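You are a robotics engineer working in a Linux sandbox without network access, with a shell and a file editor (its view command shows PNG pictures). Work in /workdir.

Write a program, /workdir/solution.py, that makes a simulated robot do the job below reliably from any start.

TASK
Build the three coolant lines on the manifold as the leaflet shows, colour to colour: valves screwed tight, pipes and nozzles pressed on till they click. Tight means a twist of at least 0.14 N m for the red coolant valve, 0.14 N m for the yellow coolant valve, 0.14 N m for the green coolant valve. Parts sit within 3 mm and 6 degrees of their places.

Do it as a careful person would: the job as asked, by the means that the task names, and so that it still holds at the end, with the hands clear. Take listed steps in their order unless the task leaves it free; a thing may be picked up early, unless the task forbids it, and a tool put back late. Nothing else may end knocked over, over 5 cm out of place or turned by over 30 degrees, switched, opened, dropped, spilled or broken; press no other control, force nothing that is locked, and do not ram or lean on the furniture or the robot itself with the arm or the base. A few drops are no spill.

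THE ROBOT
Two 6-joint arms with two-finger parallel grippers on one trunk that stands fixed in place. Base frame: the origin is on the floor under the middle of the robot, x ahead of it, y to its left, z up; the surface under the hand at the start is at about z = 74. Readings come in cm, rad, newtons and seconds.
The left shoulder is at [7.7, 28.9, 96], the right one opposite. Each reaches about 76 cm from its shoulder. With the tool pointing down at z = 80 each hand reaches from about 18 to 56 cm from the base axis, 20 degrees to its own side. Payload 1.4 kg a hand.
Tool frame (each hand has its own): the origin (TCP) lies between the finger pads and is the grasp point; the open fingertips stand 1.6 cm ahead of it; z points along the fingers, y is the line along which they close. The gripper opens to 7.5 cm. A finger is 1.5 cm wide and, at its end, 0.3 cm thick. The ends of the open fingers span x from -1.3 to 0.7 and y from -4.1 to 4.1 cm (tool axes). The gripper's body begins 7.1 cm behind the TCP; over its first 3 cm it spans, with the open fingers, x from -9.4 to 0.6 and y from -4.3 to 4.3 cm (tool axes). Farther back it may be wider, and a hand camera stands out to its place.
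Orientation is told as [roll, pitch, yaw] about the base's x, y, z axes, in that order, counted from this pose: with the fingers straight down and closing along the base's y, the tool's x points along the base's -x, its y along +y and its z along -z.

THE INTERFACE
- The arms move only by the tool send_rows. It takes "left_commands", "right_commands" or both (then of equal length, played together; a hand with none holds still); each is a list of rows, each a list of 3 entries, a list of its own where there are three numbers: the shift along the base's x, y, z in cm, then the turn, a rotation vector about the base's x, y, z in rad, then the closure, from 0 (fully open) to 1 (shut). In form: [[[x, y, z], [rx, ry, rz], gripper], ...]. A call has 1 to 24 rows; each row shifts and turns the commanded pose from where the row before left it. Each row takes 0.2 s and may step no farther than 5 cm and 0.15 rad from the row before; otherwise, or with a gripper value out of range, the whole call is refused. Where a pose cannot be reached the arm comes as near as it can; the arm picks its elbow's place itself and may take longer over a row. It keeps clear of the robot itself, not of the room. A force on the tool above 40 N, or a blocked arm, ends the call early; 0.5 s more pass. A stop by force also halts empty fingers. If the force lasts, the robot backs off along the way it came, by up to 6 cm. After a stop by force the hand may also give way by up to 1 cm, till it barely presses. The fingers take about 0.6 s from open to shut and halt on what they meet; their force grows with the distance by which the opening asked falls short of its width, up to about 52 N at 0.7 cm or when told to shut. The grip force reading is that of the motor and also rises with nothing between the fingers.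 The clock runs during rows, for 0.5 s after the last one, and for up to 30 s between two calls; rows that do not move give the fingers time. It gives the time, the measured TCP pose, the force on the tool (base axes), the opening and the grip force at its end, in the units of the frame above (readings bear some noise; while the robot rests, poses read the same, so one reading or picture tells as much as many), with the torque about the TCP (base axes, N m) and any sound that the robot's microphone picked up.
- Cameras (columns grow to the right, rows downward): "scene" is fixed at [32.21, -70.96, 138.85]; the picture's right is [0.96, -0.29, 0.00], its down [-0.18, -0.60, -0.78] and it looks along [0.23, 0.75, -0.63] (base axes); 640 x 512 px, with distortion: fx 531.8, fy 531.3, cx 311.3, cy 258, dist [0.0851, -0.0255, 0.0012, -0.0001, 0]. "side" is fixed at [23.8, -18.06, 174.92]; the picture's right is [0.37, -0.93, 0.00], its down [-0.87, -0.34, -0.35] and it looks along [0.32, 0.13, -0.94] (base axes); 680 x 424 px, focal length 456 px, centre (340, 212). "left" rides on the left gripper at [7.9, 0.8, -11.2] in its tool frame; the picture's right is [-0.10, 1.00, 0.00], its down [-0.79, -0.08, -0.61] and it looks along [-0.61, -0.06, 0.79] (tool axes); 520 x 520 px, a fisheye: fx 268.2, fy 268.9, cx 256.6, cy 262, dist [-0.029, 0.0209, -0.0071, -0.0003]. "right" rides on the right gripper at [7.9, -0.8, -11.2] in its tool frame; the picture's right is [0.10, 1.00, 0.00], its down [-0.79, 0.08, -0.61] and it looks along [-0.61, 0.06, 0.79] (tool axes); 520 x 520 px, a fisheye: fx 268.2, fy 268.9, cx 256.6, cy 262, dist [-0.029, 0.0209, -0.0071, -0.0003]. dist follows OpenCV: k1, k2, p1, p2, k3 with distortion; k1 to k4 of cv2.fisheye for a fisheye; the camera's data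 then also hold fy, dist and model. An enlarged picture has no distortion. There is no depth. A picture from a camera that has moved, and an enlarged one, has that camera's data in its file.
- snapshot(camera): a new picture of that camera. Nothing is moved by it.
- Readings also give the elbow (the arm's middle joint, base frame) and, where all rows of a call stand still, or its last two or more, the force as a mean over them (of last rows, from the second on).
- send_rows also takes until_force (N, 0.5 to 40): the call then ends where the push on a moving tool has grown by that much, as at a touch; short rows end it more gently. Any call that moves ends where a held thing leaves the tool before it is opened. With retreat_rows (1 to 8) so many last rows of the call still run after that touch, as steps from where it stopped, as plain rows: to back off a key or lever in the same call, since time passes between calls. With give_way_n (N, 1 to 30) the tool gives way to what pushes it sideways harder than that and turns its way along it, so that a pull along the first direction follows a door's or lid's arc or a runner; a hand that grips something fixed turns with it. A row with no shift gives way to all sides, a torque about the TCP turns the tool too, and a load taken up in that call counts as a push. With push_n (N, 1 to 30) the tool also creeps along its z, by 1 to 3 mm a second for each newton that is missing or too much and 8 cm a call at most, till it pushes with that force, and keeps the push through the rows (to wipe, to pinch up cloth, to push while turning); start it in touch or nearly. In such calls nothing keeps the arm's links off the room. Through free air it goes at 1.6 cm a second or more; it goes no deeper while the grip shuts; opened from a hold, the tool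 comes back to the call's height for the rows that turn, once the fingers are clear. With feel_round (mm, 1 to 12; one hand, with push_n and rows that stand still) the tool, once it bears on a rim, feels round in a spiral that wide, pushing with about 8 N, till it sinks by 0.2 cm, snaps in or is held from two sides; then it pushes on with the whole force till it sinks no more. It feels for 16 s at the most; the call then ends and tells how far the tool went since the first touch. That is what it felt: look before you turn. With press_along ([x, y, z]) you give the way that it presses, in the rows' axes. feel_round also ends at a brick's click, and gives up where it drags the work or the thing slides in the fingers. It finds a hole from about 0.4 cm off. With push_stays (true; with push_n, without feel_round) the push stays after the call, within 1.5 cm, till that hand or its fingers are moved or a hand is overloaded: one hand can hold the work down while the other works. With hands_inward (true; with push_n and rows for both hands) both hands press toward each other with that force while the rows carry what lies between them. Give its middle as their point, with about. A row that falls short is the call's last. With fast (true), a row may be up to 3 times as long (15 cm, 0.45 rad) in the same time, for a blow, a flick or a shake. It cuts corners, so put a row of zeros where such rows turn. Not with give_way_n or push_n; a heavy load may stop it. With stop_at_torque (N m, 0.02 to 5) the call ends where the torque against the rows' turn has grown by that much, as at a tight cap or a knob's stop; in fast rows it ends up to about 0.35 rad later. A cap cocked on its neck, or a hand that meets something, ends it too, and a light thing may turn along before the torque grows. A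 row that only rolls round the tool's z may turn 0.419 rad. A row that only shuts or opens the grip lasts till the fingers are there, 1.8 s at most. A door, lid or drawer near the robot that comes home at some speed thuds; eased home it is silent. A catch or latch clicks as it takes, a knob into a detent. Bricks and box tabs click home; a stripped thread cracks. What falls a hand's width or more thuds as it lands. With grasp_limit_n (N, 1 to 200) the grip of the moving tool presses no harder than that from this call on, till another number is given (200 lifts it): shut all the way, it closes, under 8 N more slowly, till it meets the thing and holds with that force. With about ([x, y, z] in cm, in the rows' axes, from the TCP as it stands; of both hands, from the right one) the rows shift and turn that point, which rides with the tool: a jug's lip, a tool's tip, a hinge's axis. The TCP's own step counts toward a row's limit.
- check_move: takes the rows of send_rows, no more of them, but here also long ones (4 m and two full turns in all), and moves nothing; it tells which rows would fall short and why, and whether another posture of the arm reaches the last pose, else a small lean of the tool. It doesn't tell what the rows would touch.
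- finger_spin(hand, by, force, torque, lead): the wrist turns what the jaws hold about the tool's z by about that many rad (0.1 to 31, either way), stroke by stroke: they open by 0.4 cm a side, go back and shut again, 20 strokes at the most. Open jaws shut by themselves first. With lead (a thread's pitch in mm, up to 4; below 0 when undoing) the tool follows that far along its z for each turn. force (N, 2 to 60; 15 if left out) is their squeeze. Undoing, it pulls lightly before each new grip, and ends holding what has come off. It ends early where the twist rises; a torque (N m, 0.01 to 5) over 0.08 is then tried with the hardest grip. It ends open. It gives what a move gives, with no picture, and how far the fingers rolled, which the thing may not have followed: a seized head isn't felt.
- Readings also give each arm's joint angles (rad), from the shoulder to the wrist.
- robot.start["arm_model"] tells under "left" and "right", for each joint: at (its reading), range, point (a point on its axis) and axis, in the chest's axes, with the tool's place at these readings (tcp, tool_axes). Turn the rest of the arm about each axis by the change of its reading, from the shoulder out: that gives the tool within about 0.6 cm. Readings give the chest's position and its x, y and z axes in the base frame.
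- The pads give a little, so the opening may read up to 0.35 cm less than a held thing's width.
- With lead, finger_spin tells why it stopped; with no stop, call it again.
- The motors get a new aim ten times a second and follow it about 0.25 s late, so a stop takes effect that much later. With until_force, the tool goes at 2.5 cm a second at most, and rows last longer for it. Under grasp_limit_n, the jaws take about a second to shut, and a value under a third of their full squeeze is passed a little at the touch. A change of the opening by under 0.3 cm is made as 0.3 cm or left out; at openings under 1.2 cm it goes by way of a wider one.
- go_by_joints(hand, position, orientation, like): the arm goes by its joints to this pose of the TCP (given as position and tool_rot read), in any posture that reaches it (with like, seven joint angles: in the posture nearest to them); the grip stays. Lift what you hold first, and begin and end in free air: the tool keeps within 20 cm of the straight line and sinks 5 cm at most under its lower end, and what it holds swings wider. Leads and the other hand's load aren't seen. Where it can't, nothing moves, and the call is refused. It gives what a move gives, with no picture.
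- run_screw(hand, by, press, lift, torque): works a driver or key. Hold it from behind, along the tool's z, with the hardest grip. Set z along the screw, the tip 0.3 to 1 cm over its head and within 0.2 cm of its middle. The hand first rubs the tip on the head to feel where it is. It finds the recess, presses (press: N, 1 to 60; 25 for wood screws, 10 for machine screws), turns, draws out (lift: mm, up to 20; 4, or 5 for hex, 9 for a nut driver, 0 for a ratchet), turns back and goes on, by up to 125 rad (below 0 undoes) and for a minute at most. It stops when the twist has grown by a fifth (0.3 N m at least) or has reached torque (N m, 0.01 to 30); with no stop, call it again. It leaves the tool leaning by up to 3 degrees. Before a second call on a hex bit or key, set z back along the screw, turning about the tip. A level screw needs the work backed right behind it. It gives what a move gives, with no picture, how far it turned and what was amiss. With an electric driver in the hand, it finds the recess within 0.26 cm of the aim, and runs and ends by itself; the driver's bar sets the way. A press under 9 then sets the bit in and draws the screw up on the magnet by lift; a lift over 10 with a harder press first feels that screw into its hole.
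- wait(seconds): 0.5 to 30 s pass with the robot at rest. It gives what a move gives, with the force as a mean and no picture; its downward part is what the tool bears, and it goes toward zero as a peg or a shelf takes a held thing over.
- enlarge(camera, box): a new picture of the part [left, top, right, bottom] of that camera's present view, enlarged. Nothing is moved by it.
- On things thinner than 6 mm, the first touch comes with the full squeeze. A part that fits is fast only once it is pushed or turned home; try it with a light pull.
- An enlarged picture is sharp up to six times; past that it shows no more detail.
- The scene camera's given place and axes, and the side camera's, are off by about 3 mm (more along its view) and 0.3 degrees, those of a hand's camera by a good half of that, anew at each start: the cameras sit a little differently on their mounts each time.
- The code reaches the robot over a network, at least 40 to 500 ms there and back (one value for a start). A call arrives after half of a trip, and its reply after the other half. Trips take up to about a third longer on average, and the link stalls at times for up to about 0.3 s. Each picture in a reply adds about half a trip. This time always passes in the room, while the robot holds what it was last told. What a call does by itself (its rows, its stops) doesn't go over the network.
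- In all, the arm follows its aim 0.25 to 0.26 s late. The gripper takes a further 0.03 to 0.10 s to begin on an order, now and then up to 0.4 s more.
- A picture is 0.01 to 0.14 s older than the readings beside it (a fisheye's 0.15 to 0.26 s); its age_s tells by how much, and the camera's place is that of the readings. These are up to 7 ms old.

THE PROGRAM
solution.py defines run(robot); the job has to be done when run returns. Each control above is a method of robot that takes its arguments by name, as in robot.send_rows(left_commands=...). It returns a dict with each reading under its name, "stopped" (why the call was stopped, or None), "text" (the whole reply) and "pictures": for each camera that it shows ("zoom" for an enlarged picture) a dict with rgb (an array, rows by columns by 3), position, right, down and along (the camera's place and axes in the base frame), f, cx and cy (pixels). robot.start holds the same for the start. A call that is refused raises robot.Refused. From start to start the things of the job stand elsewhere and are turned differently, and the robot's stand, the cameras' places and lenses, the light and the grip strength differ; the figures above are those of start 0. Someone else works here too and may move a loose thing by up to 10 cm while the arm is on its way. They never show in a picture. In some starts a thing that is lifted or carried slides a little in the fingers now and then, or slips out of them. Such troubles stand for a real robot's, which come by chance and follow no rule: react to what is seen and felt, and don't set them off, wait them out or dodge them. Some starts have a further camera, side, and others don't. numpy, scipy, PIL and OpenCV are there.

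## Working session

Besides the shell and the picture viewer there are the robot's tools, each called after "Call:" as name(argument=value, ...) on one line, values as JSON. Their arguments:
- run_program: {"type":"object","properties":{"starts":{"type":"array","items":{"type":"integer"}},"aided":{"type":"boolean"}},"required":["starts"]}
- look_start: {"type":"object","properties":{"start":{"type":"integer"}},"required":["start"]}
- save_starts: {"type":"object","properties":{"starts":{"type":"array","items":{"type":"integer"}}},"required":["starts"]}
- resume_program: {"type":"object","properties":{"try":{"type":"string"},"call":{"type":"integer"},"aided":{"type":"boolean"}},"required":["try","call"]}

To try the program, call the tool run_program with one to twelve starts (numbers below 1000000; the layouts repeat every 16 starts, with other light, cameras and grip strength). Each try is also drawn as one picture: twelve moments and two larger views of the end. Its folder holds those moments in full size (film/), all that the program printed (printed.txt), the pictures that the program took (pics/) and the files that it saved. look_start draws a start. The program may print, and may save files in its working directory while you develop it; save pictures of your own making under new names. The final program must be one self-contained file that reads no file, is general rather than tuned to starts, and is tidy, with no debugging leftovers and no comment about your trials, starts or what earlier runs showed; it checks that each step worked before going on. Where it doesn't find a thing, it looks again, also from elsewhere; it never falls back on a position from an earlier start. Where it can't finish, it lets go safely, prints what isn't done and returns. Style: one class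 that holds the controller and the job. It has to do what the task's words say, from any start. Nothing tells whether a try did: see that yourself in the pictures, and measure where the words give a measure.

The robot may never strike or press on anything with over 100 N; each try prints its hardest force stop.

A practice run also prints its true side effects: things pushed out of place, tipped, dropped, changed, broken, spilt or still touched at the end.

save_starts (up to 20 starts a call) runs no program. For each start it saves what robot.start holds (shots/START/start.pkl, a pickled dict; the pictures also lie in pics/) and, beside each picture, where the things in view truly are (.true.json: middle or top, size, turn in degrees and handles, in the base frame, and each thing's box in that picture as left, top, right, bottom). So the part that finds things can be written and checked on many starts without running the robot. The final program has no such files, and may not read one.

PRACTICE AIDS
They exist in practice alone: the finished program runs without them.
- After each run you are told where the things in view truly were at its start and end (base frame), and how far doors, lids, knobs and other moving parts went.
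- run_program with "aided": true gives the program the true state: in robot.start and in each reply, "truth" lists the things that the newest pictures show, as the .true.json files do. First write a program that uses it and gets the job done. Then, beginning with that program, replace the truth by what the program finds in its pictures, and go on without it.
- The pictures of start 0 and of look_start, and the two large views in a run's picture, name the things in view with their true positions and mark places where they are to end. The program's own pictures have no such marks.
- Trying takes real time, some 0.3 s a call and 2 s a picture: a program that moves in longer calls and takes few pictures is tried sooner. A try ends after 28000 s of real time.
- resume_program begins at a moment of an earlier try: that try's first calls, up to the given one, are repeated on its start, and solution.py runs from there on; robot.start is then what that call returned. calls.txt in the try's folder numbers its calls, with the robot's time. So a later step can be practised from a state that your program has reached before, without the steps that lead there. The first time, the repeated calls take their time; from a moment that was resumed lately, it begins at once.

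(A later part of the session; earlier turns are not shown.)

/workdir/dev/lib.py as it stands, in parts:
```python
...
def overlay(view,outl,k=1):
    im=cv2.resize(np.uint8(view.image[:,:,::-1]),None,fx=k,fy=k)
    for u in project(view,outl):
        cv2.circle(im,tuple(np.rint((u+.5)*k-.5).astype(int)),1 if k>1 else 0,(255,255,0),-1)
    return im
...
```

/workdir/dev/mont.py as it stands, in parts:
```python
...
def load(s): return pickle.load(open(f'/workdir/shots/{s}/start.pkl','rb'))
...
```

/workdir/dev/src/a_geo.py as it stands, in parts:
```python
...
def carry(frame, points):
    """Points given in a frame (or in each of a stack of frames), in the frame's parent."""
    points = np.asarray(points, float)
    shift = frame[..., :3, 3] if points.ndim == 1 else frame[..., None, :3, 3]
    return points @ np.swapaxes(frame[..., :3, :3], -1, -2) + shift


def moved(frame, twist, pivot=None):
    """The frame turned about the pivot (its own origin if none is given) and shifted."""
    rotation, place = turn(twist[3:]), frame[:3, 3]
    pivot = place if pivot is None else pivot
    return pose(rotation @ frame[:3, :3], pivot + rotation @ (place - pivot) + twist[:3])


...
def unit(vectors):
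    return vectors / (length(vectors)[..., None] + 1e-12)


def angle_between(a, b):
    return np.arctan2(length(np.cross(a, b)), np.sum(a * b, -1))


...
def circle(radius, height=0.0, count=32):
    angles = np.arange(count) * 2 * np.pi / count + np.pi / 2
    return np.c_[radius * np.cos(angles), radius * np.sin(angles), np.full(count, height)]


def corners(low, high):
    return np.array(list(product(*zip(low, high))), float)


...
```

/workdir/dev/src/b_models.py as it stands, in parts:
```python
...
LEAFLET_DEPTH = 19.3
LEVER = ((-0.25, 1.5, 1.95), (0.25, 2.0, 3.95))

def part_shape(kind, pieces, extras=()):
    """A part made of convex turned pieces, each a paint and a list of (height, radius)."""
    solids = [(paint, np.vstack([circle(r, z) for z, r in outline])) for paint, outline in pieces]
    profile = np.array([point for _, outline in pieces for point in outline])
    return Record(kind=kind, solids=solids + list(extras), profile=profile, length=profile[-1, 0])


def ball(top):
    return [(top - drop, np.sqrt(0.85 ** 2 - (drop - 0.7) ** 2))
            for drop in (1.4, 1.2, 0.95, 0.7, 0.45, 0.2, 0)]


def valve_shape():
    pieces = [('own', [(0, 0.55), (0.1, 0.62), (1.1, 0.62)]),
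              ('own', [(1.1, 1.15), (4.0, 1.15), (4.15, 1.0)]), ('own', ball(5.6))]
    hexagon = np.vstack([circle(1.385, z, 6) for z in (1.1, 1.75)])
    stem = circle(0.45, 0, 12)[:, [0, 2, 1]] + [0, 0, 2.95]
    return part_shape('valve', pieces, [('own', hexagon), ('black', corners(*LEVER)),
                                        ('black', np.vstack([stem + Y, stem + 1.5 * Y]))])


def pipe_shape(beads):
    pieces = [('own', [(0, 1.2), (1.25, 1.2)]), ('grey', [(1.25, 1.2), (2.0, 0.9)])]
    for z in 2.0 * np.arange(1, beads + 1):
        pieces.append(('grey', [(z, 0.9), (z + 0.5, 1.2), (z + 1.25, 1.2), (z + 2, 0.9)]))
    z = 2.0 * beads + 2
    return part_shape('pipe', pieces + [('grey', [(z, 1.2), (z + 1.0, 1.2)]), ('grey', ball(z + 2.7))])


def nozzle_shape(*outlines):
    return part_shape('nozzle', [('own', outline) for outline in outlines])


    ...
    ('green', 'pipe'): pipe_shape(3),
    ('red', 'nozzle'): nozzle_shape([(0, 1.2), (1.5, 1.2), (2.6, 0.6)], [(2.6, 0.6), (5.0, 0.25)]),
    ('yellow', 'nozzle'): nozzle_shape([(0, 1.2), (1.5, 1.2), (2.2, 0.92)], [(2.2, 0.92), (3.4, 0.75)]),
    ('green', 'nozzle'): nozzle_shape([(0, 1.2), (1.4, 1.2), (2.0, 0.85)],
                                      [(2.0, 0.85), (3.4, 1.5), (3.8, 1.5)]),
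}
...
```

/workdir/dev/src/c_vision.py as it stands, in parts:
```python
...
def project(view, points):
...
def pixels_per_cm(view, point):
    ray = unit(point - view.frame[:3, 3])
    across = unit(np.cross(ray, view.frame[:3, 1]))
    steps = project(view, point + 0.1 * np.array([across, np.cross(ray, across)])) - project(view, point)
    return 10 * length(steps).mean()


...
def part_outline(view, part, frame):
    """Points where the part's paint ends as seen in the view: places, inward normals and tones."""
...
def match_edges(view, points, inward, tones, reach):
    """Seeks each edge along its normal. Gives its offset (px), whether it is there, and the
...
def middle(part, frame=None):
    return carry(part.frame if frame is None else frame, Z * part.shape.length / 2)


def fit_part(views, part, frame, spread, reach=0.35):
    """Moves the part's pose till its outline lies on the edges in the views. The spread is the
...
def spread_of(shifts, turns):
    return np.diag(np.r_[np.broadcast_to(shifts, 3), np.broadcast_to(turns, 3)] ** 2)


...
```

```bash
cd /workdir/dev; for f in cam.py kin.py exp.py mk.sh lib.py t2.py e3.py err.py bundle.py; do echo "#### $f"; cat $f; done; ls ../runs ../runs/006_start9 ../runs/005_start15
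```

```text
#### cam.py
import numpy as np, cv2, json, pickle, glob
class Cam:
    def __init__(s,p):
        s.p=np.array(p['position'],float); R=np.array([p['right'],p['down'],p['along']],float).T
        u,_,v=np.linalg.svd(R); s.R=u@v
        s.fx=p['f']; s.fy=p.get('fy',p['f']); s.cx=p['cx']; s.cy=p['cy']; s.model=p.get('model'); s.d=np.array(p.get('dist',[0]*5),float)
        s.rgb=p.get('rgb')
    def proj(s,X):
        return s.pix((np.asarray(X,float)-s.p)@s.R)
    def pix(s,c):
        if s.model=='fisheye':
            r=np.hypot(c[...,0],c[...,1])+1e-12; t=np.arctan2(r,c[...,2]); t2=t*t
            k=t*(1+t2*(s.d[0]+t2*(s.d[1]+t2*(s.d[2]+t2*s.d[3]))))/r
            x,y=c[...,0]*k,c[...,1]*k
        else:
            x,y=c[...,0]/c[...,2],c[...,1]/c[...,2]
            if s.model=='radial':
                r2=x*x+y*y; k=1+r2*(s.d[0]+r2*(s.d[1]+r2*s.d[4]))
                x,y=x*k+2*s.d[2]*x*y+s.d[3]*(r2+2*x*x), y*k+s.d[2]*(r2+2*y*y)+2*s.d[3]*x*y
        return np.stack([s.fx*x+s.cx,s.fy*y+s.cy],-1)
    def ray(s,uv):
        uv=np.asarray(uv,float); x=(uv[...,0]-s.cx)/s.fx; y=(uv[...,1]-s.cy)/s.fy
        if s.model=='fisheye':
            rd=np.hypot(x,y)+1e-12; t=rd.copy()
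            for _ in range(8):
                t2=t*t; t=rd/(1+t2*(s.d[0]+t2*(s.d[1]+t2*(s.d[2]+t2*s.d[3]))))
            c=np.stack([x/rd*np.sin(t),y/rd*np.sin(t),np.cos(t)],-1)
        else:
            if s.model=='radial':
                x0,y0=x,y
                for _ in range(8):
                    r2=x*x+y*y; k=1+r2*(s.d[0]+r2*(s.d[1]+r2*s.d[4]))
                    x,y=(x0-2*s.d[2]*x*y-s.d[3]*(r2+2*x*x))/k,(y0-s.d[2]*(r2+2*y*y)-2*s.d[3]*x*y)/k
            c=np.stack([x,y,np.ones_like(x)],-1); c/=np.linalg.norm(c,axis=-1,keepdims=True)
        return c@s.R.T
    def onz(s,uv,z):
        d=s.ray(uv); return s.p+d*((z-s.p[2])/d[...,2])[...,None]
def loadpic(png):
    p=json.load(open(png[:-4]+'.json')); p['rgb']=cv2.imread(png)[:,:,::-1].copy(); return p
#### kin.py
import numpy as np
from scipy.spatial.transform import Rotation as Ro
R0=np.diag([-1.,1,-1])
def rv(v): return Ro.from_rotvec(v).as_matrix()
def lg(R): return Ro.from_matrix(R).as_rotvec()
def rpy(r): return Ro.from_euler('xyz',r).as_matrix()@R0
IDX=[0,1,3,4,5,6]
class Arm:
    def __init__(s,start,h):
        m=start['arm_model'][h]; C=np.array(start['chest axes']).T; c=np.array(start['chest position'])
        s.h=h; s.at=np.array(m['at'])[IDX]; s.rng=np.array(m['range'])[IDX]
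        s.pt=np.array(m['point'])[IDX]@C.T+c; a=np.array(m['axis'])[IDX]@C.T; s.ax=a/np.linalg.norm(a,axis=1)[:,None]
        s.tcp=C@np.array(m['tcp'])+c; R=C@np.array(m['tool_axes']).T; u,_,v=np.linalg.svd(R); s.R=u@v
    def fk(s,q,full=False):
        R=np.eye(3); t=np.zeros(3); P=[];A=[]
        for i in range(6):
            P.append(R@s.pt[i]+t); A.append(R@s.ax[i])
            r=rv(s.ax[i]*(q[i]-s.at[i])); t=t+R@(s.pt[i]-r@s.pt[i]); R=R@r
        if full: return R@s.tcp+t,R@s.R,np.array(P),np.array(A)
        return R@s.tcp+t,R@s.R
    def ik(s,p,R,q):
        q=np.array(q,float)
        for _ in range(60):
            p0,r0,P,A=s.fk(q,True); e=np.r_[p-p0,20*lg(R@r0.T)]
            if np.abs(e).max()<1e-3: break
            J=np.vstack([np.cross(A,p0-P).T,20*A.T]); d=J.T@np.linalg.solve(J@J.T+.05*np.eye(6),e)
            q=np.clip(q+d*min(1,.3/np.abs(d).max()),s.rng[:,0],s.rng[:,1])
        return q,np.abs(e).max()
def look(az,pitch,roll=0):
    "tool leaning outward by pitch (deg) toward azimuth az, rolled about its z"
    return rv([0,0,np.radians(az)])@rv([0,-np.radians(pitch),0])@R0@rv([0,0,np.radians(roll)])
#### exp.py
import pickle,time
class X:
    def __init__(s,robot):
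        s.robot=robot; s.S=robot.start; s.A={h:Arm(s.S,h) for h in ('left','right')}; s.qc={h:s.A[h].at.copy() for h in s.A}; s.G={'left':0,'right':0}
    def move(s,h,q1,speed=1,**kw):
        a=s.A[h]; q0=s.qc[h]; n=1
        while True:
            P=[a.fk(q0+(q1-q0)*k/n) for k in range(n+1)]
            rows=[[(P[k+1][0]-P[k][0]).tolist(),lg(P[k+1][1]@P[k][1].T).tolist(),s.G[h]] for k in range(n)]
            if all(np.linalg.norm(r[0])<4*speed and np.linalg.norm(r[1])<.14*speed for r in rows): break
            n+=1
        for k in range(0,n,24): r=s.robot.send_rows(**{h+'_commands':rows[k:k+24]},**kw)
        if r['stopped']: print('stop',r['stopped'])
        s.qc[h]=q1; return r
def box(p,X,r):
    R=np.array([p['right'],p['down'],p['along']]); c=R@(np.array(X)-p['position'])
    x,y=c[0]/c[2],c[1]/c[2]; r2=x*x+y*y
    k=1+p['dist'][0]*r2+p['dist'][1]*r2*r2 if 'dist' in p else 1
    u,v=p['f']*x*k+p['cx'],p['f']*y*k+p['cy']; h=r*p['f']/c[2]
    H,W=p['rgb'].shape[:2]
    return [int(max(0,u-h)),int(max(0,v-h)),int(min(W,u+h)),int(min(H,v+h))]
#### mk.sh
#!/bin/bash
# builds an experiment as solution.py
cd /workdir; (for f in "$@"; do grep -v -E '^from (cam|kin|exp|model) import' dev/$f; done) > solution.py
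#### lib.py
import glob,pickle,json,sys,time
for f in sorted(glob.glob('/workdir/dev/src/*.py')): exec(compile(open(f).read(),f,'exec'))
np.set_printoptions(precision=2,suppress=True,linewidth=170)
def overlay(view,outl,k=1):
    im=cv2.resize(np.uint8(view.image[:,:,::-1]),None,fx=k,fy=k)
    for u in project(view,outl):
        cv2.circle(im,tuple(np.rint((u+.5)*k-.5).astype(int)),1 if k>1 else 0,(255,255,0),-1)
    return im
def truth(s):
    T={}
    for f in glob.glob(f'/workdir/shots/{s%16}/pics/*.true.json'):
        for t in json.load(open(f))['things']:
            n=t['name'].split(); key=({'short':'red','long':'yellow','medium':'green'}.get(n[0],n[0]),n[-1]); T[key]=t
    return T
def true_bench(s):
    t=truth(s)['yellow','pipe']; R=spin(Z,(t['yaw']+90)*DEG); return pose(R,np.r_[t['centre'][:2],74]-R@[2.5,-19.9,0])
#### t2.py
from lib import *
res=[]; ims=[]
for s in (15,9,11):
    S,out=pickle.load(open(f'/workdir/runs/003_start{s}/z.pkl','rb')); B=true_bench(s); T=truth(s)
    for c in ('side','scene'):
        p=S['pictures'][c]; v=make_view(p,inverse(B)@given_pose(p),c); F0=v.frame
        r=fit_camera(v,lambda v:v.hidden,F0[:3,3],spread_of(.4,.4*DEG),[8,5,3,3])
        z=[p for cc,n,p in out if cc==c and n=='man'][0]; vz=make_view(z,v.frame,c)
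        r2=fit_camera(vz,lambda v:v.hidden,v.frame[:3,3],np.linalg.inv(r[1]+np.linalg.inv(spread_of(.4,.4*DEG))),[5,3,3])
        print(s,c,r[2:],r2[2:],twist_between(F0,vz.frame)*[1,1,1,57,57,57])
        for cc,n,p in out:
            if cc!=c or ' ' not in n: continue
            n=n.split(); key=({'short':'red','long':'yellow','medium':'green'}.get(n[0],n[0]),n[-1])
            v=make_view(p,vz.frame,c); part=Record(colour=key[0],shape=SHAPES[key]); tc=carry(inverse(B),T[key]['centre'])
            m=paint_map(v.image,key[0])>.5; k,lab,st,cen=cv2.connectedComponentsWithStats(np.uint8(m))
            cand=[i for i in range(1,k) if st[i,4]>400]
            if not cand: print('none',key); continue
            pix=cen[min(cand,key=lambda i:length(cen[i]-project(v,tc)))]
            t=time.time(); H=likely_poses(v,part,pix,v.hidden); t1=time.time()-t; ev=evidence_maps(v,key[0],v.hidden); R=[]
            for sc,F in H:
                F,sh,cov=fit_part([v],part,F,spread_of([.5,.5,.15],.15)); R.append((likeness(v,part,F,ev),sh,sc,F))
            R.sort(key=lambda r:-r[0]-r[1]*.3); F=R[0][3]
            if c=='side' and s!=11: print('  ',key,np.array([r[:3] for r in R[:3]]).ravel(),middle(part,F)-tc,round(angle_between(F[:3,2],Z)/DEG),T[key]['tilt'],f'{t1:.1f} {time.time()-t:.1f}')
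            res.append((s,c,key,v,F,R[0][:2]))
            if c=='side' and s!=11: ims.append(overlay(v,part_outline(v,part,F)[0])[82:342,210:470])
pickle.dump(res,open('fits.pkl','wb'))
cv2.imwrite('a.png',np.vstack([np.hstack(ims[i:i+6]) for i in (0,6,12)]))
#### e3.py
def run(robot):
    x=X(robot); S=robot.start; out=[]; h='right'; A=x.A[h]; c=S['pictures']['scene']
    p=np.array([42,-12,100.]); v=p-c['position']; v/=np.linalg.norm(v)
    for name,k,sg in (('y',1,1),('y',1,-1),('x',0,1),('x',0,-1)):
        best=None
        for a in np.arange(0,6.28,.1):
            u=np.cross(v,[0,0,1]); u/=np.linalg.norm(u); z=np.cos(a)*u+np.sin(a)*np.cross(v,u)
            R=np.c_[np.cross(sg*v,z),sg*v,z] if k==1 else np.c_[sg*v,np.cross(z,sg*v),z]
            if z[2]>.2: continue
            q,e=A.ik(p,R,np.array([.4,.4,1.4,.8,1.57,0]))
            m=np.min(np.r_[q-A.rng[:,0],A.rng[:,1]-q])
            if e<.01 and q[2]>.4 and (best is None or m>best[0]): best=(m,q)
        if best is None or best[0]<.03: print('no',name,sg); continue
        for g in (0,.68,1):
            x.G[h]=g; r=x.move(h,best[1]); r=x.move(h,best[1]); R=rpy(r[h+'_tool_rot'])
            z=robot.enlarge(camera='scene',box=box(c,r[h+'_position']-10*R[:,2],17))['pictures']['zoom']
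            z2=robot.enlarge(camera='scene',box=box(c,r[h+'_position']-3*R[:,2]-2*R[:,0],8))['pictures']['zoom']
            out.append((name,sg,g,r,z,z2,robot.snapshot(camera=h)['pictures'][h]))
    pickle.dump((S,out),open('z.pkl','wb'))
#### err.py
from fix import *
np.set_printoptions(precision=2,suppress=True,linewidth=180)
D,V=pickle.load(open('b.pkl','rb'))
for s in (15,9,31):
  S,_=pickle.load(open(f'/workdir/runs/005_start{s}/z.pkl','rb'))
  for h in ('right','left'):
    A=Arm(S,h); W=[v for v in V if v[0]==s and v[1]==h and v[4]=='pic' and v[10]>100]
    Js=[];E=[];Q=[];DQ=[]
    for _,_,qc,r,k,p0,Rr,p1,R1,e,n in W:
        q=np.array(r[h+'_joint angles'])[IDX]; p,R,P,Ax=A.fk(q,True); dR=R1@Rr.T; pt=p1+dR@(p-p0)
        J=np.vstack([np.cross(Ax,p-P).T,Ax.T]); e6=np.r_[pt-p,lg(dR)]; Js.append((J,R,p,P,Ax));E.append(e6);Q.append(q);DQ.append(qc-q)
        if s==15 and h=='right': print(q,'dp',e6[:3],'dr',np.degrees(e6[3:]),'dq',np.degrees(np.linalg.solve(J,e6)),'cmd-q',np.degrees(qc-q))
    E=np.array(E); w=np.array([1,1,1,20,20,20])
    print(s,h,len(W),'mean',E.mean(0)[:3],np.degrees(E.mean(0)[3:]),'sd',E.std(0)[:3],np.degrees(E.std(0)[3:]))
    def basis(J,R,p,P,Ax,dq,kind):
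        B=[J]
        if 'c' in kind: B.append(np.block([[R,np.zeros((3,3))],[np.zeros((3,3)),R]]))
        if 'g' in kind:
            com=p-12*R[:,2]; tau=np.cross(Ax,com-P)[:,2]/30; B.append((J*tau)[:,1:5])
        if 'b' in kind: B.append(J*np.sign(dq))
        return np.hstack(B)
    for kind in ('','c','g','b','cg','cgb'):
        B=np.vstack([basis(*j,dq,kind)*w[:,None] for j,dq in zip(Js,DQ)]); y=(E*w).ravel()
        x=np.linalg.solve(B.T@B+1e-2*np.eye(B.shape[1]),B.T@y); r=(y-B@x).reshape(-1,6)/w
        print('   ',kind.ljust(4),'res',r.std(0)[:3],np.degrees(r.std(0)[3:]),np.degrees(x) if kind in('','g') else np.degrees(x[-10:]) if kind=='cgb' else '')
#### bundle.py
from fix import *
np.set_printoptions(precision=2,suppress=True,linewidth=160)
D=dict(DIM); V=[]
O=np.array([50,-7.5,0])
for s in (15,9,31):
    S,data=pickle.load(open(f'/workdir/runs/005_start{s}/z.pkl','rb'))
    for d in data:
        for k in ('pic','zoom'):
            if k not in d: continue
            cam=Cam(d[k]); cam.p-=O
            mask=cv2.dilate((cv2.GaussianBlur(cam.rgb.max(2),(0,0),2)<45).astype(np.uint8),np.ones((5,5)))>0
            coarse(cam,D,mask,34); m,e,n=fitcam(cam,D,[8,5,3,3],mask); V.append((s,d,k,cam,mask))
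keys=[k for k in D if k not in ('wz',)]
for it in range(3):
    M=[fitcam(v[3],D,[4,3],v[4]) for v in V]; print([(round(m[1],2),int(m[2])) for m in M][::8])
    # Schur: eliminate the cameras
    P=model(D)[0]; dP=[(model({**D,k:D[k]+1e-3})[0]-P)/1e-3 for k in keys]; H=np.eye(len(keys))*1; g=np.zeros(len(keys))
    for v,((i,uv,n),e,cnt) in zip(V,M):
        if cnt<120: continue
        c=v[3]; f=lambda X:((c.proj(X)-uv)*n).sum(1); r=f(P[i]); w=1/np.sqrt(1+(r/.4)**2)
        Jd=np.array([(f(P[i]+1e-3*d[i])-r)/1e-3 for d in dP]).T*w[:,None]
        Jc=np.array([(f(P[i]+1e-3*a)-r)/1e-3 for a in np.eye(3)]+[(f(P[i]+1e-5*np.cross(a,P[i]-c.p))-r)/1e-5 for a in np.eye(3)]).T*w[:,None]
        Q=np.linalg.qr(Jc)[0]; Jd-=Q@(Q.T@Jd); H+=Jd.T@Jd; g+=Jd.T@(r*w)
    for k,x in zip(keys,np.linalg.solve(H,-g)*1.3): D[k]+=x
    print({k:round(float(v),2) for k,v in D.items()})
M=[fitcam(v[3],D,[3,2],v[4]) for v in V]
pickle.dump((D,[(v[0],v[1]['h'],v[1]['qc'],v[1]['r'],v[2],Cam(v[1][v[2]]).p,Cam(v[1][v[2]]).R,v[3].p+O,v[3].R,m[1],m[2]) for v,m in zip(V,M)]),open('/workdir/dev/b.pkl','wb'))
cv2.imwrite('/workdir/dev/a.png',np.hstack([draw(V[i][3],D)[:700,100:940] for i in (9,80)]))
../runs:
002_start15
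003_start11
003_start15
003_start9
004_start15
005_start15
005_start31
005_start9
006_start9

../runs/005_start15:
calls.txt
film
film.png
pics
printed.txt
solution.py
z.pkl

../runs/006_start9:
calls.txt
film
film.png
pics
printed.txt
solution.py
z.pkl
```

View /workdir/start0/pics/000_scene.png

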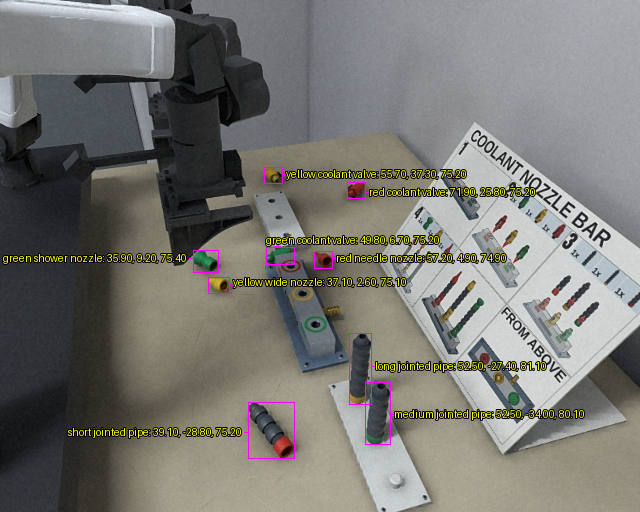

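View /workdir/start0/pics/000_side.png

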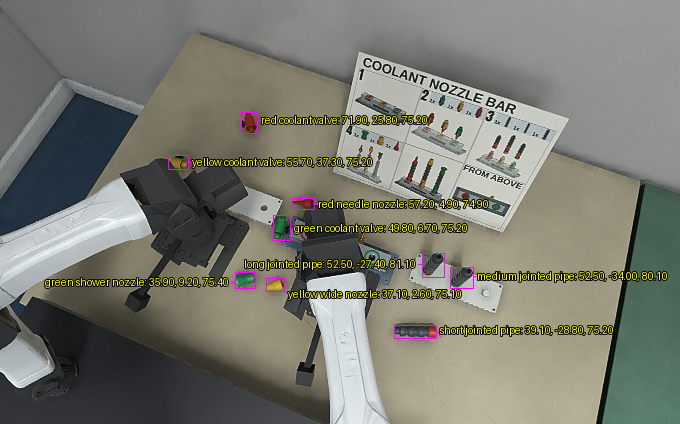

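```bash
cd /workdir/dev; cat > t3.py <<'E'
from lib import *
res=pickle.load(open('fits.pkl','rb'))
ims=[]
for s,c,key,v,F,sc in res:
    if s==11: continue
    part=Record(colour=key[0],shape=SHAPES[key])
    if key[1]=='pipe' and key[0]!='red': continue
    im=overlay(v,part_outline(v,part,F)[0]); u=np.rint(project(v,middle(part,F))).astype(int)
    im=cv2.copyMakeBorder(im,130,130,130,130,cv2.BORDER_CONSTANT)[u[1]:u[1]+260,u[0]:u[0]+260]
    ims.append(im); print(s,c,key,np.round(sc,2),round(pixels_per_cm(v,F[:3,3]),1))
while len(ims)%7: ims.append(0*ims[0])
cv2.imwrite('a.png',np.vstack([np.hstack(ims[i:i+7]) for i in range(0,len(ims),7)]))
E
python3 t3.py
```

```text
15 side ('red', 'valve') [0.87 0.55] 30.6
15 side ('red', 'pipe') [0.82 0.48] 31.0
15 side ('red', 'nozzle') [0.87 0.8 ] 30.9
15 side ('yellow', 'valve') [0.86 0.66] 30.5
15 side ('yellow', 'nozzle') [0.86 0.77] 31.7
15 side ('green', 'valve') [0.91 0.58] 31.3
15 side ('green', 'nozzle') [0.93 0.79] 30.3
15 scene ('red', 'valve') [0.81 0.57] 37.2
15 scene ('red', 'pipe') [0.68 0.33] 37.0
15 scene ('red', 'nozzle') [0.88 0.69] 36.1
15 scene ('yellow', 'valve') [0.83 0.54] 36.3
15 scene ('yellow', 'nozzle') [0.83 0.88] 37.2
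15 scene ('green', 'valve') [0.91 0.5 ] 37.1
15 scene ('green', 'nozzle') [0.86 0.68] 36.9
9 side ('red', 'valve') [0.86 0.73] 30.6
9 side ('red', 'pipe') [0.86 0.42] 31.2
9 side ('red', 'nozzle') [0.88 0.75] 30.4
9 side ('yellow', 'valve') [0.75 0.56] 30.3
9 side ('yellow', 'nozzle') [0.8  0.73] 31.0
9 side ('green', 'valve') [0.79 0.32] 30.4
9 side ('green', 'nozzle') [0.95 0.95] 31.2
9 scene ('red', 'valve') [0.76 0.33] 37.2
9 scene ('red', 'pipe') [0.81 0.35] 38.5
9 scene ('red', 'nozzle') [0.84 0.62] 37.2
9 scene ('yellow', 'valve') [0.79 0.51] 37.1
9 scene ('yellow', 'nozzle') [0.73 0.66] 37.1
9 scene ('green', 'valve') [0.79 0.39] 36.7
9 scene ('green', 'nozzle') [0.89 0.73] 38.5
```

View /workdir/dev/a.png

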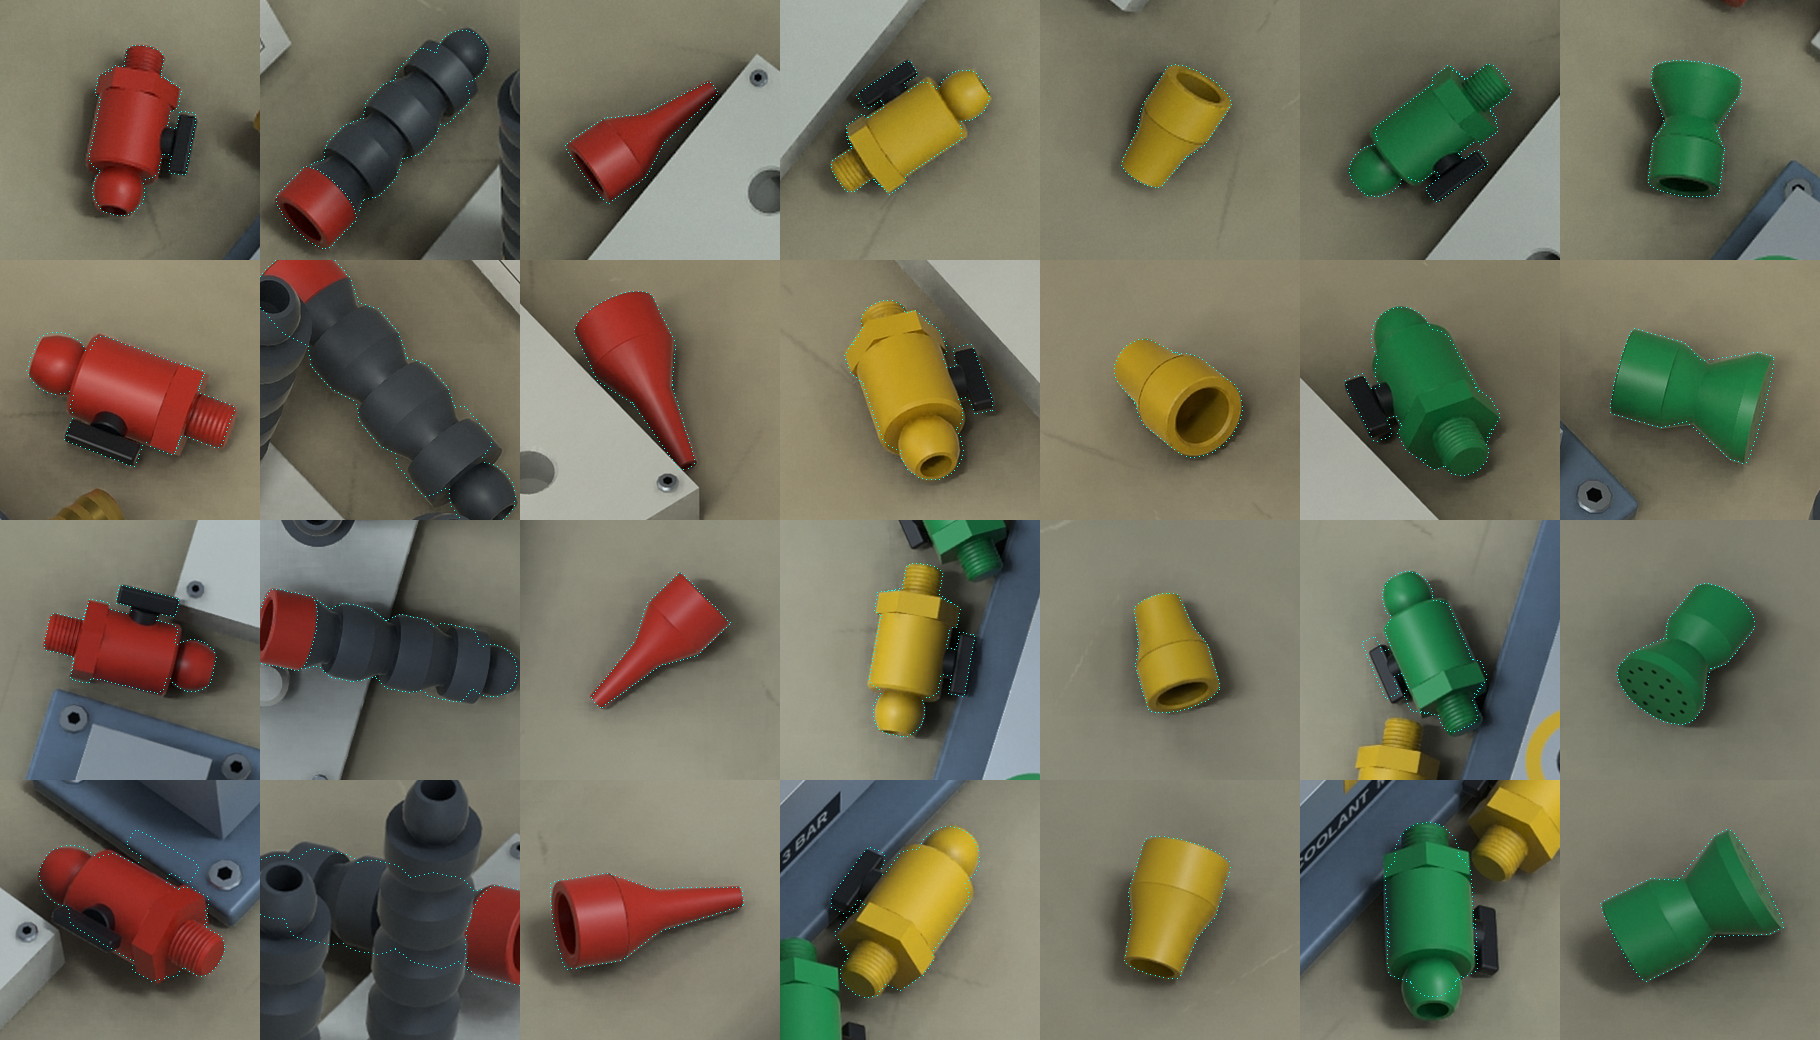

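```bash
cd /workdir/dev; cat > t4.py <<'E'
from lib import *
from scipy.optimize import least_squares
res=pickle.load(open('fits.pkl','rb'))
def ballp(top,R,drop,low):
    zs=np.linspace(top-drop-low,top,8); return [(z,np.sqrt(max(R*R-(z-top+drop)**2,.01))) for z in zs]
def valve(p):
    tr,tl,hr,hh,br,bt,bc,R,drop,l0,l1,y0,y1,lx,top=p
    pieces=[('own',[(0,tr-.07),(0.1,tr),(tl,tr)]),('own',[(tl,br),(bt-.15,br),(bt,br-bc)]),('own',ballp(top,R,drop,.6))]
    hexagon=np.vstack([circle(hr,z,6) for z in (tl,hh)])
    stem=circle(0.45,0,12)[:,[0,2,1]]+[0,0,(l0+l1)/2]
    return part_shape('valve',pieces,[('own',hexagon),('black',corners((-lx,y0,l0),(lx,y1,l1))),('black',np.vstack([stem+Y,stem+y0*Y]))])
def red(p): r,a,b,rb,c,rc,top,rt=p; return nozzle_shape([(0,r),(a,r),(b,rb)],[(b,rb),(c,rc),(top,rt)])
def yel(p): r,a,b,rb,top,rt=p; return nozzle_shape([(0,r),(a,r),(b,rb)],[(b,rb),(top,rt)])
def grn(p): r,a,b,rb,c,rc,top=p; return nozzle_shape([(0,r),(a,r),(b,rb)],[(b,rb),(c,rc),(top,rc)])
def pipe(p):
    r,c,z1,rn,a,b,pitch,zt0,zt1,R,drop,top=p
    pieces=[('own',[(0,r),(c,r)]),('grey',[(c,r),(z1,rn)])]
    for k in (0,1):
        z=z1+pitch*k; pieces.append(('grey',[(z,rn),(z+a,rn)])); pieces.append(('grey',[(z+a,r),(z+b,r),(z+pitch,rn)]))
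    return part_shape('pipe',pieces+[('grey',[(z1+2*pitch,rn),(zt0,rn)]),('grey',[(zt0,r),(zt1,r)]),('grey',ballp(top,R,drop,.6))])
jobs=[('valve',valve,[.62,1.1,1.385,1.75,1.1,4.15,.1,.85,.7,1.95,3.95,1.5,2.0,.25,5.6],lambda k:k[1]=='valve'),
 ('red',red,[1.2,1.5,2.6,.6,3.8,.42,5,.25],lambda k:k==('red','nozzle')),('yel',yel,[1.2,1.5,2.2,.92,3.4,.75],lambda k:k==('yellow','nozzle')),
 ('grn',grn,[1.2,1.4,2,.85,3.4,1.5,3.8],lambda k:k==('green','nozzle')),('pipe',pipe,[1.2,1.25,2,.85,.2,1.25,2,6.2,7.1,.85,.7,8.7],lambda k:k==('red','pipe'))]
ims=[]
for name,mk,p0,sel in jobs:
    G={}
    for s,c,key,v,F,sc in res:
        if sel(key): G.setdefault((s,key),[]).append((v,F,sc))
    obj=[]
    for (s,key),L in G.items():
        if len(L)<2: continue
        part=Record(colour=key[0],shape=mk(p0)); vs=[l[0] for l in L]
        F,sh,_=max((fit_part(vs,part,l[1],spread_of(.5,.2)) for l in L),key=lambda r:r[1]); obj.append([vs,part,F,sh])
    p=np.array(p0)
    for it in range(3):
        M=[]
        for o in obj:
            vs,part,F,_=o; part.shape=mk(p); o[2],o[3],_=fit_part(vs,part,F,spread_of(.3,.1),.15); F=o[2]; m=[]
            for v in vs:
                P,n,t=part_outline(v,part,F); off,there,_=match_edges(v,P,n,t,4); q=(project(v,P)+off[:,None]*n)[there]; w=np.where(t=='grey',.4,1)[there]; m.append((v,q,n[there],w,project(v,P)[there]))
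            M.append(m)
        def sd(hull,q):
            a=hull; b=np.roll(hull,-1,0); e=unit(b-a); nn=e[:,::-1]*[1,-1]; nn*=np.sign(np.sum((a-hull.mean(0))*nn,1))[:,None]
            return np.einsum('qkd,kd->qk',q[:,None]-a,nn).max(1)
        def hulls(shape,F,v):
            out=[]
            for _,V in shape.solids:
                u=project(v,carry(F,V)); out.append(u[cv2.convexHull(np.float32(u),returnPoints=False)[:,0]])
            return out
        idx=[[np.argmin(np.abs([sd(h,q0) for h in hulls(o[1].shape,o[2],v)]),0) for v,q,n,w,q0 in m] for o,m in zip(obj,M)]
        def f1(shape,o,m,ix,tw):
            F=moved(o[2],tw,middle(o[1],o[2])); r=[]
            for (v,q,n,w,q0),i in zip(m,ix): r.append(np.array([sd(h,q) for h in hulls(shape,F,v)])[i,np.arange(len(i))]*w)
            return np.concatenate(r)
        H=np.eye(len(p))*25; g=25*(p-p0); sh0=mk(p); shs=[mk(p+1e-2*e) for e in np.eye(len(p))]; rr=[]
        for o,m,ix in zip(obj,M,idx):
            r=f1(sh0,o,m,ix,np.zeros(6)); w=1/np.sqrt(1+(r/.7)**2); rr.append(np.median(abs(r)))
            Jd=np.array([(f1(s_,o,m,ix,np.zeros(6))-r)/1e-2 for s_ in shs]).T*w[:,None]
            Jc=np.array([(f1(sh0,o,m,ix,e*1e-2)-r)/1e-2 for e in np.eye(6)]).T*w[:,None]
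            Q=np.linalg.qr(Jc)[0]; Jd-=Q@(Q.T@Jd); H+=Jd.T@Jd; g+=Jd.T@(r*w)
        p=p-np.linalg.solve(H,g)
    print(name,p,np.round(rr,2),np.round([o[3] for o in obj],2))
    for o in obj: print('    mid z %.2f slope %.1f'%(middle(o[1],o[2])[2],90-angle_between(o[2][:3,2],Z)/DEG), 'lever up %.1f'%(np.arcsin(o[2][2,1])/DEG) if name=='valve' else '')
    for o in obj[:2]:
        for v in o[0]:
            o[1].shape=mk(p); im=overlay(v,part_outline(v,o[1],o[2])[0]); u=np.rint(project(v,middle(o[1],o[2]))).astype(int)
            ims.append(cv2.copyMakeBorder(im,160,160,160,160,cv2.BORDER_CONSTANT)[u[1]:u[1]+320,u[0]:u[0]+320])
while len(ims)%5: ims.append(0*ims[0])
cv2.imwrite('a.png',np.vstack([np.hstack(ims[i:i+5]) for i in range(0,len(ims),5)]))
E
time python3 t4.py
```

```text
valve [0.62 1.09 1.37 1.8  1.18 4.26 0.12 0.82 0.67 2.02 3.95 1.52 2.06 0.17 5.63] [0.48 0.59 0.64 0.54 0.64 0.69 0.44 0.44 0.58] [0.71 0.53 0.48 0.6  0.58 0.54 0.67 0.77 0.62]
    mid z 1.39 slope 1.9 lever up -3.5
    mid z 1.17 slope -0.4 lever up -1.6
    mid z 1.31 slope 0.4 lever up -3.5
    mid z 1.40 slope -2.9 lever up -1.6
    mid z 1.27 slope 0.1 lever up -2.5
    mid z 1.31 slope -5.0 lever up -30.0
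    mid z 1.25 slope 0.2 lever up -3.8
    mid z 1.28 slope -0.2 lever up -2.4
    mid z 1.28 slope 0.8 lever up -3.8
red [1.18 1.46 2.7  0.55 3.8  0.41 5.   0.29] [0.77 0.45 0.57] [0.63 0.83 0.55]
    mid z 0.94 slope -11.7 
    mid z 0.86 slope -14.4 
    mid z 1.45 slope 6.5 
yel [1.2  1.44 2.24 0.9  3.41 0.75] [0.8  1.15 0.48] [0.63 0.39 0.84]
    mid z 1.13 slope -10.9 
    mid z 1.01 slope -6.8 
    mid z 1.09 slope -11.8 
grn [1.19 1.37 2.12 0.86 3.44 1.5  3.79] [0.41 0.95 0.93] [0.82 0.45 0.57]
    mid z 1.45 slope 5.2 
    mid z 1.30 slope 10.3 
    mid z 1.38 slope 4.6 
pipe [1.18 1.39 2.   0.81 0.33 1.32 2.01 6.35 7.31 0.81 0.63 8.7 ] [0.31 0.41 0.5 ] [0.62 0.54 0.41]
    mid z 1.37 slope -0.9 
    mid z 1.89 slope -15.5 
    mid z 1.36 slope -0.6 
real	0m11.894s
user	0m11.171s
sys	0m0.542s
```

View /workdir/dev/a.png

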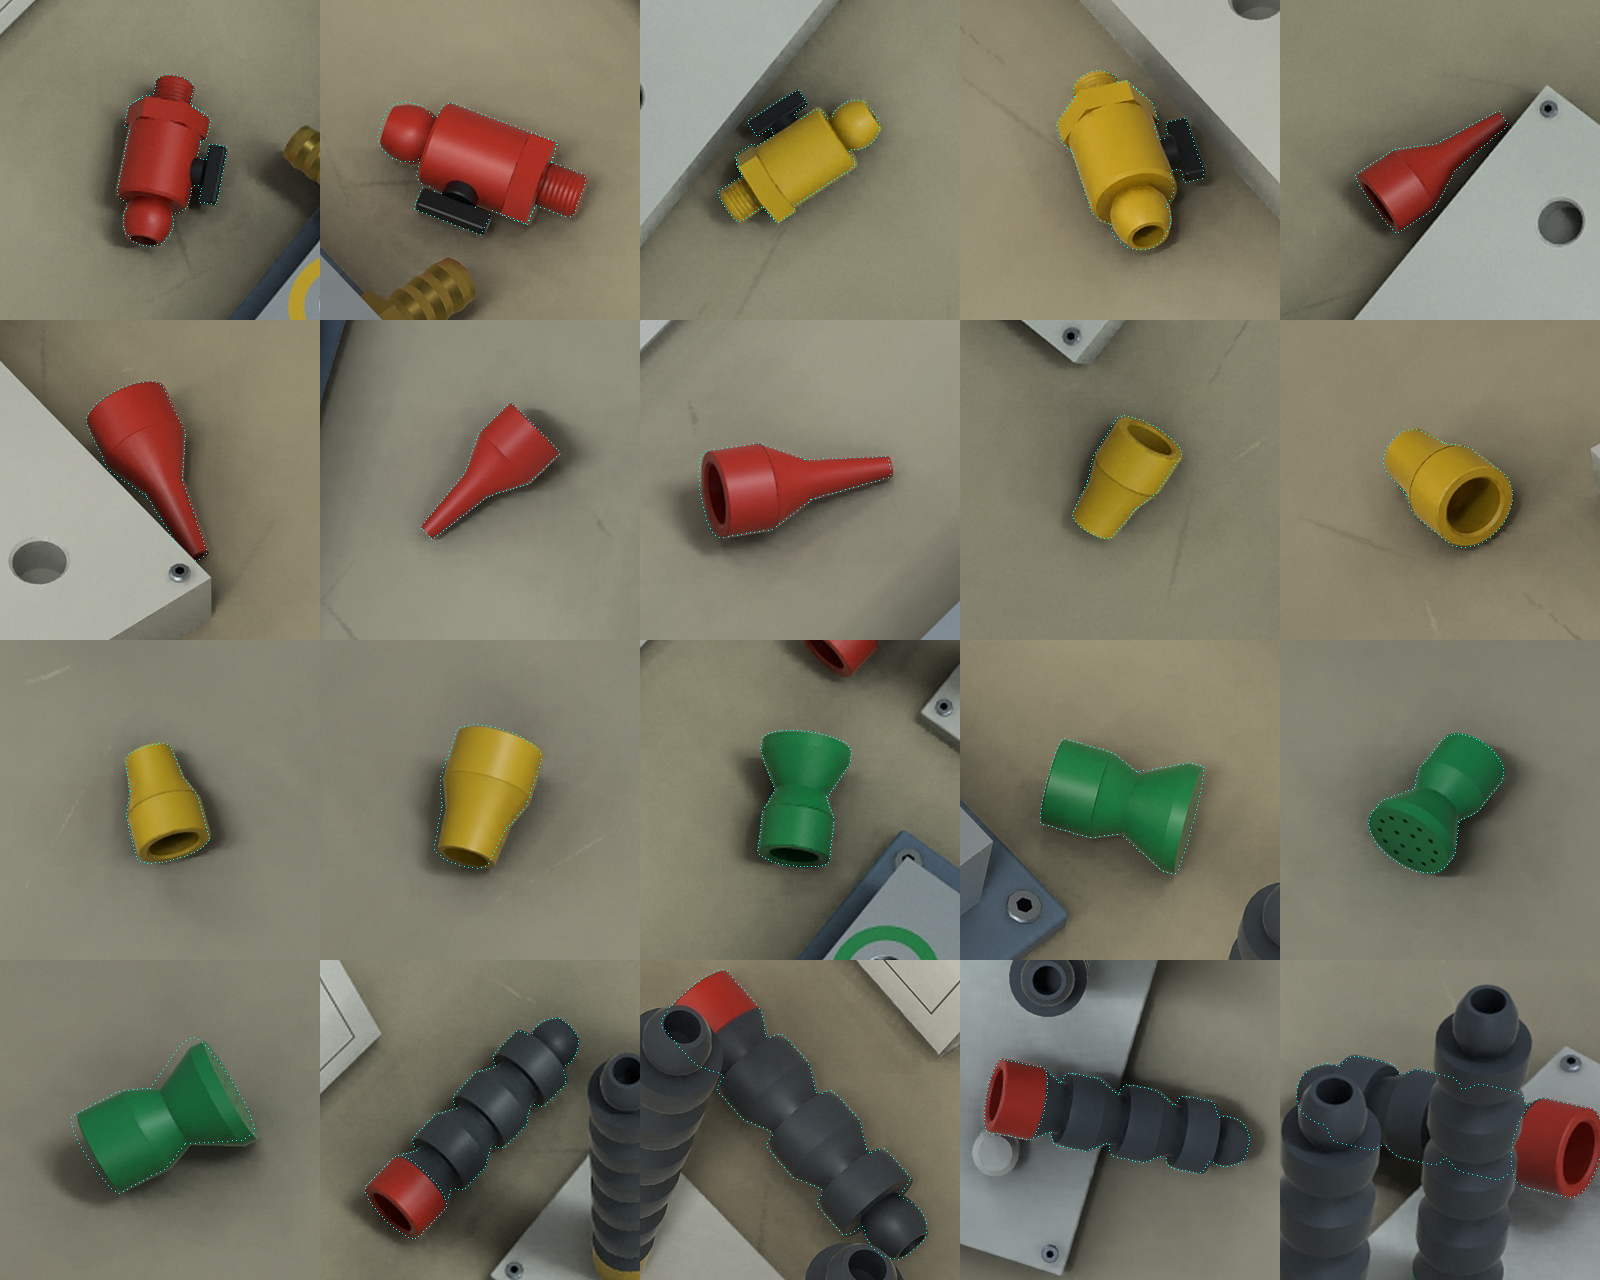

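```bash
cd /workdir/dev; python3 - <<'E'
import re
p='src/b_models.py'; s=open(p).read()
s=s.replace("LEVER = ((-0.25, 1.5, 1.95), (0.25, 2.0, 3.95))","LEVER = ((-0.2, 1.52, 2.0), (0.2, 2.05, 3.95))")
s=s.replace("""np.sqrt(0.85 ** 2 - (drop - 0.7) ** 2))
            for drop in (1.4, 1.2, 0.95, 0.7, 0.45, 0.2, 0)]""","""np.sqrt(0.82 ** 2 - (drop - 0.65) ** 2))
            for drop in (1.3, 1.1, 0.85, 0.65, 0.45, 0.2, 0)]""")
s=s.replace("[(1.1, 1.15), (4.0, 1.15), (4.15, 1.0)]","[(1.1, 1.18), (4.1, 1.18), (4.25, 1.06)]").replace("for z in (1.1, 1.75)","for z in (1.1, 1.8)")
a=s.index("def pipe_shape"); b=s.index("def nozzle_shape")
s=s[:a]+'''def pipe_shape(beads):
    pieces = [('own', [(0, 1.2), (1.4, 1.2)]), ('grey', [(1.4, 1.2), (2.35, 0.72)])]
    for z in 2.0 * np.arange(1, beads + 1):
        pieces.append(('grey', [(z + 0.35, 1.19), (z + 1.35, 1.19), (z + 2.35, 0.68)]))
    z = 2.0 * beads + 2
    return part_shape('pipe', pieces + [('grey', [(z + 0.35, 1.19), (z + 1.35, 1.19)]),
                                        ('grey', ball(z + 2.7))])


'''+s[b:]
s=s.replace("[(0, 1.2), (1.5, 1.2), (2.6, 0.6)], [(2.6, 0.6), (5.0, 0.25)]","[(0, 1.2), (1.45, 1.2), (2.7, 0.55)], [(2.7, 0.55), (5.0, 0.28)]")
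s=s.replace("[(0, 1.2), (1.5, 1.2), (2.2, 0.92)], [(2.2, 0.92), (3.4, 0.75)]","[(0, 1.2), (1.45, 1.2), (2.25, 0.9)], [(2.25, 0.9), (3.4, 0.75)]")
s=s.replace("(1.4, 1.2), (2.0, 0.85)],","(1.4, 1.2), (2.1, 0.86)],").replace("[(2.0, 0.85), (3.4, 1.5), (3.8, 1.5)]","[(2.1, 0.86), (3.45, 1.5), (3.8, 1.5)]")
open(p,'w').write(s)
E
cat > t5.py <<'E'
from lib import *
np.set_printoptions(precision=3)
for s in (0,3):
    S=pickle.load(open(f'/workdir/shots/{s}/start.pkl','rb'))
    print(S['chest position'],S['chest axes'])
    for h in ('left','right'):
        if s==3 and h=='left': continue
        for k,v in S['arm_model'][h].items(): print(h,k,v)
print([pickle.load(open(f'/workdir/shots/{s}/start.pkl','rb'))['chest position'] for s in range(16)])
print(['side' in pickle.load(open(f'/workdir/shots/{s}/start.pkl','rb'))['pictures'] for s in range(16)])
E
python3 t5.py
```

```text
[-0.0, -0.01, 96.0] [[1.0, -0.0004, 0.0], [0.0004, 1.0, 0.0], [0.0, 0.0, 1.0]]
left at [0.55851, 0.30386, 0.0, 1.50116, 1.32209, 1.55683, 0.5599]
left range [[-2.58309, 3.01942], [-1.53589, 2.05949], [0.0, 0.0], [0.03491, 3.05433], [-1.53589, 1.53589], [0.03491, 3.10669], [-2.05949, 2.05949]]
left point [[6.0, 30.0, -4.09], [7.69, 28.94, 0.0], [7.69, 28.94, 0.0], [14.39, 24.75, 25.19], [35.78, 11.39, 25.34], [39.23, 9.24, 18.0], [35.89, 11.26, 14.41]]
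left axis [[0.0, 0.0, -1.0], [0.5299, 0.8481, 0.0], [0.0, 0.0, 0.0], [0.5299, 0.8481, 0.0], [0.5299, 0.8481, 0.0], [0.848, -0.5299, 0.0146], [-0.005, 0.0195, 0.9998]]
left slides [False, False, False, False, False, False, False]
left tcp [31.56, 11.0, 1.3]
left tool_axes [[-1.0, -0.0014, -0.005], [-0.0013, 0.9998, -0.0195], [0.005, -0.0195, -0.9998]]
right at [0.55676, 0.29391, 0.0, 1.51704, 1.31947, 1.57813, 0.551]
right range [[-2.58309, 3.01942], [-1.53589, 2.05949], [0.0, 0.0], [0.03491, 3.05433], [-1.53589, 1.53589], [0.03491, 3.10669], [-2.05949, 2.05949]]
right point [[6.0, -30.0, -4.09], [7.7, -28.94, 0.0], [7.7, -28.94, 0.0], [14.19, -24.9, 25.27], [35.6, -11.57, 25.27], [39.03, -9.44, 17.91], [35.72, -11.53, 14.34]]
right axis [[0.0, 0.0, 1.0], [-0.5285, 0.849, 0.0], [0.0, 0.0, 0.0], [-0.5285, 0.849, 0.0], [-0.5285, 0.849, 0.0], [-0.8489, -0.5284, -0.0112], [0.0134, -0.0003, -0.9999]]
right slides [False, False, False, False, False, False, False]
right tcp [31.5, -11.56, 1.18]
right tool_axes [[-0.9999, -0.0057, -0.0134], [-0.0057, 1.0, -0.0004], [0.0134, -0.0003, -0.9999]]
[-0.01, 0.02, 96.0] [[1.0, 0.0, 0.0], [0.0, 1.0, 0.0], [0.0, 0.0, 1.0]]
right at [-0.49794, 0.24487, 0.0, 1.58406, 1.30341, 1.5619, -0.49131]
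right range [[-2.58309, 3.01942], [-1.53589, 2.05949], [0.0, 0.0], [0.03491, 3.05433], [-1.53589, 1.53589], [0.03491, 3.10669], [-2.05949, 2.05949]]
right point [[6.0, -30.0, -4.09], [7.76, -30.95, 0.0], [7.76, -30.95, 0.0], [13.38, -34.01, 25.61], [35.54, -46.05, 25.16], [39.07, -47.98, 17.79], [35.64, -46.08, 14.23]]
right axis [[0.0, 0.0, 1.0], [0.4776, 0.8786, 0.0], [0.0, 0.0, 0.0], [0.4776, 0.8786, 0.0], [0.4776, 0.8786, 0.0], [-0.8786, 0.4776, -0.0092], [0.0123, 0.0034, -0.9999]]
right slides [False, False, False, False, False, False, False]
right tcp [31.4, -46.0, 1.08]
right tool_axes [[-0.9999, 0.0066, -0.0123], [0.0065, 1.0, 0.0035], [0.0123, 0.0034, -0.9999]]
[[-0.0, -0.01, 96.0], [-0.02, -0.02, 96.01], [0.01, -0.01, 96.01], [-0.01, 0.02, 96.0], [0.01, -0.01, 95.99], [-0.01, 0.01, 96.01], [-0.01, -0.02, 96.01], [-0.01, 0.01, 95.98], [0.0, -0.01, 96.01], [0.0, 0.02, 95.99], [0.0, -0.01, 95.99], [0.0, 0.01, 96.01], [0.01, -0.01, 95.99], [-0.0, 0.01, 96.0], [-0.01, 0.01, 96.0], [0.01, -0.01, 95.99]]
[True, True, True, True, True, True, True, True, True, True, True, True, True, True, True, True]
```

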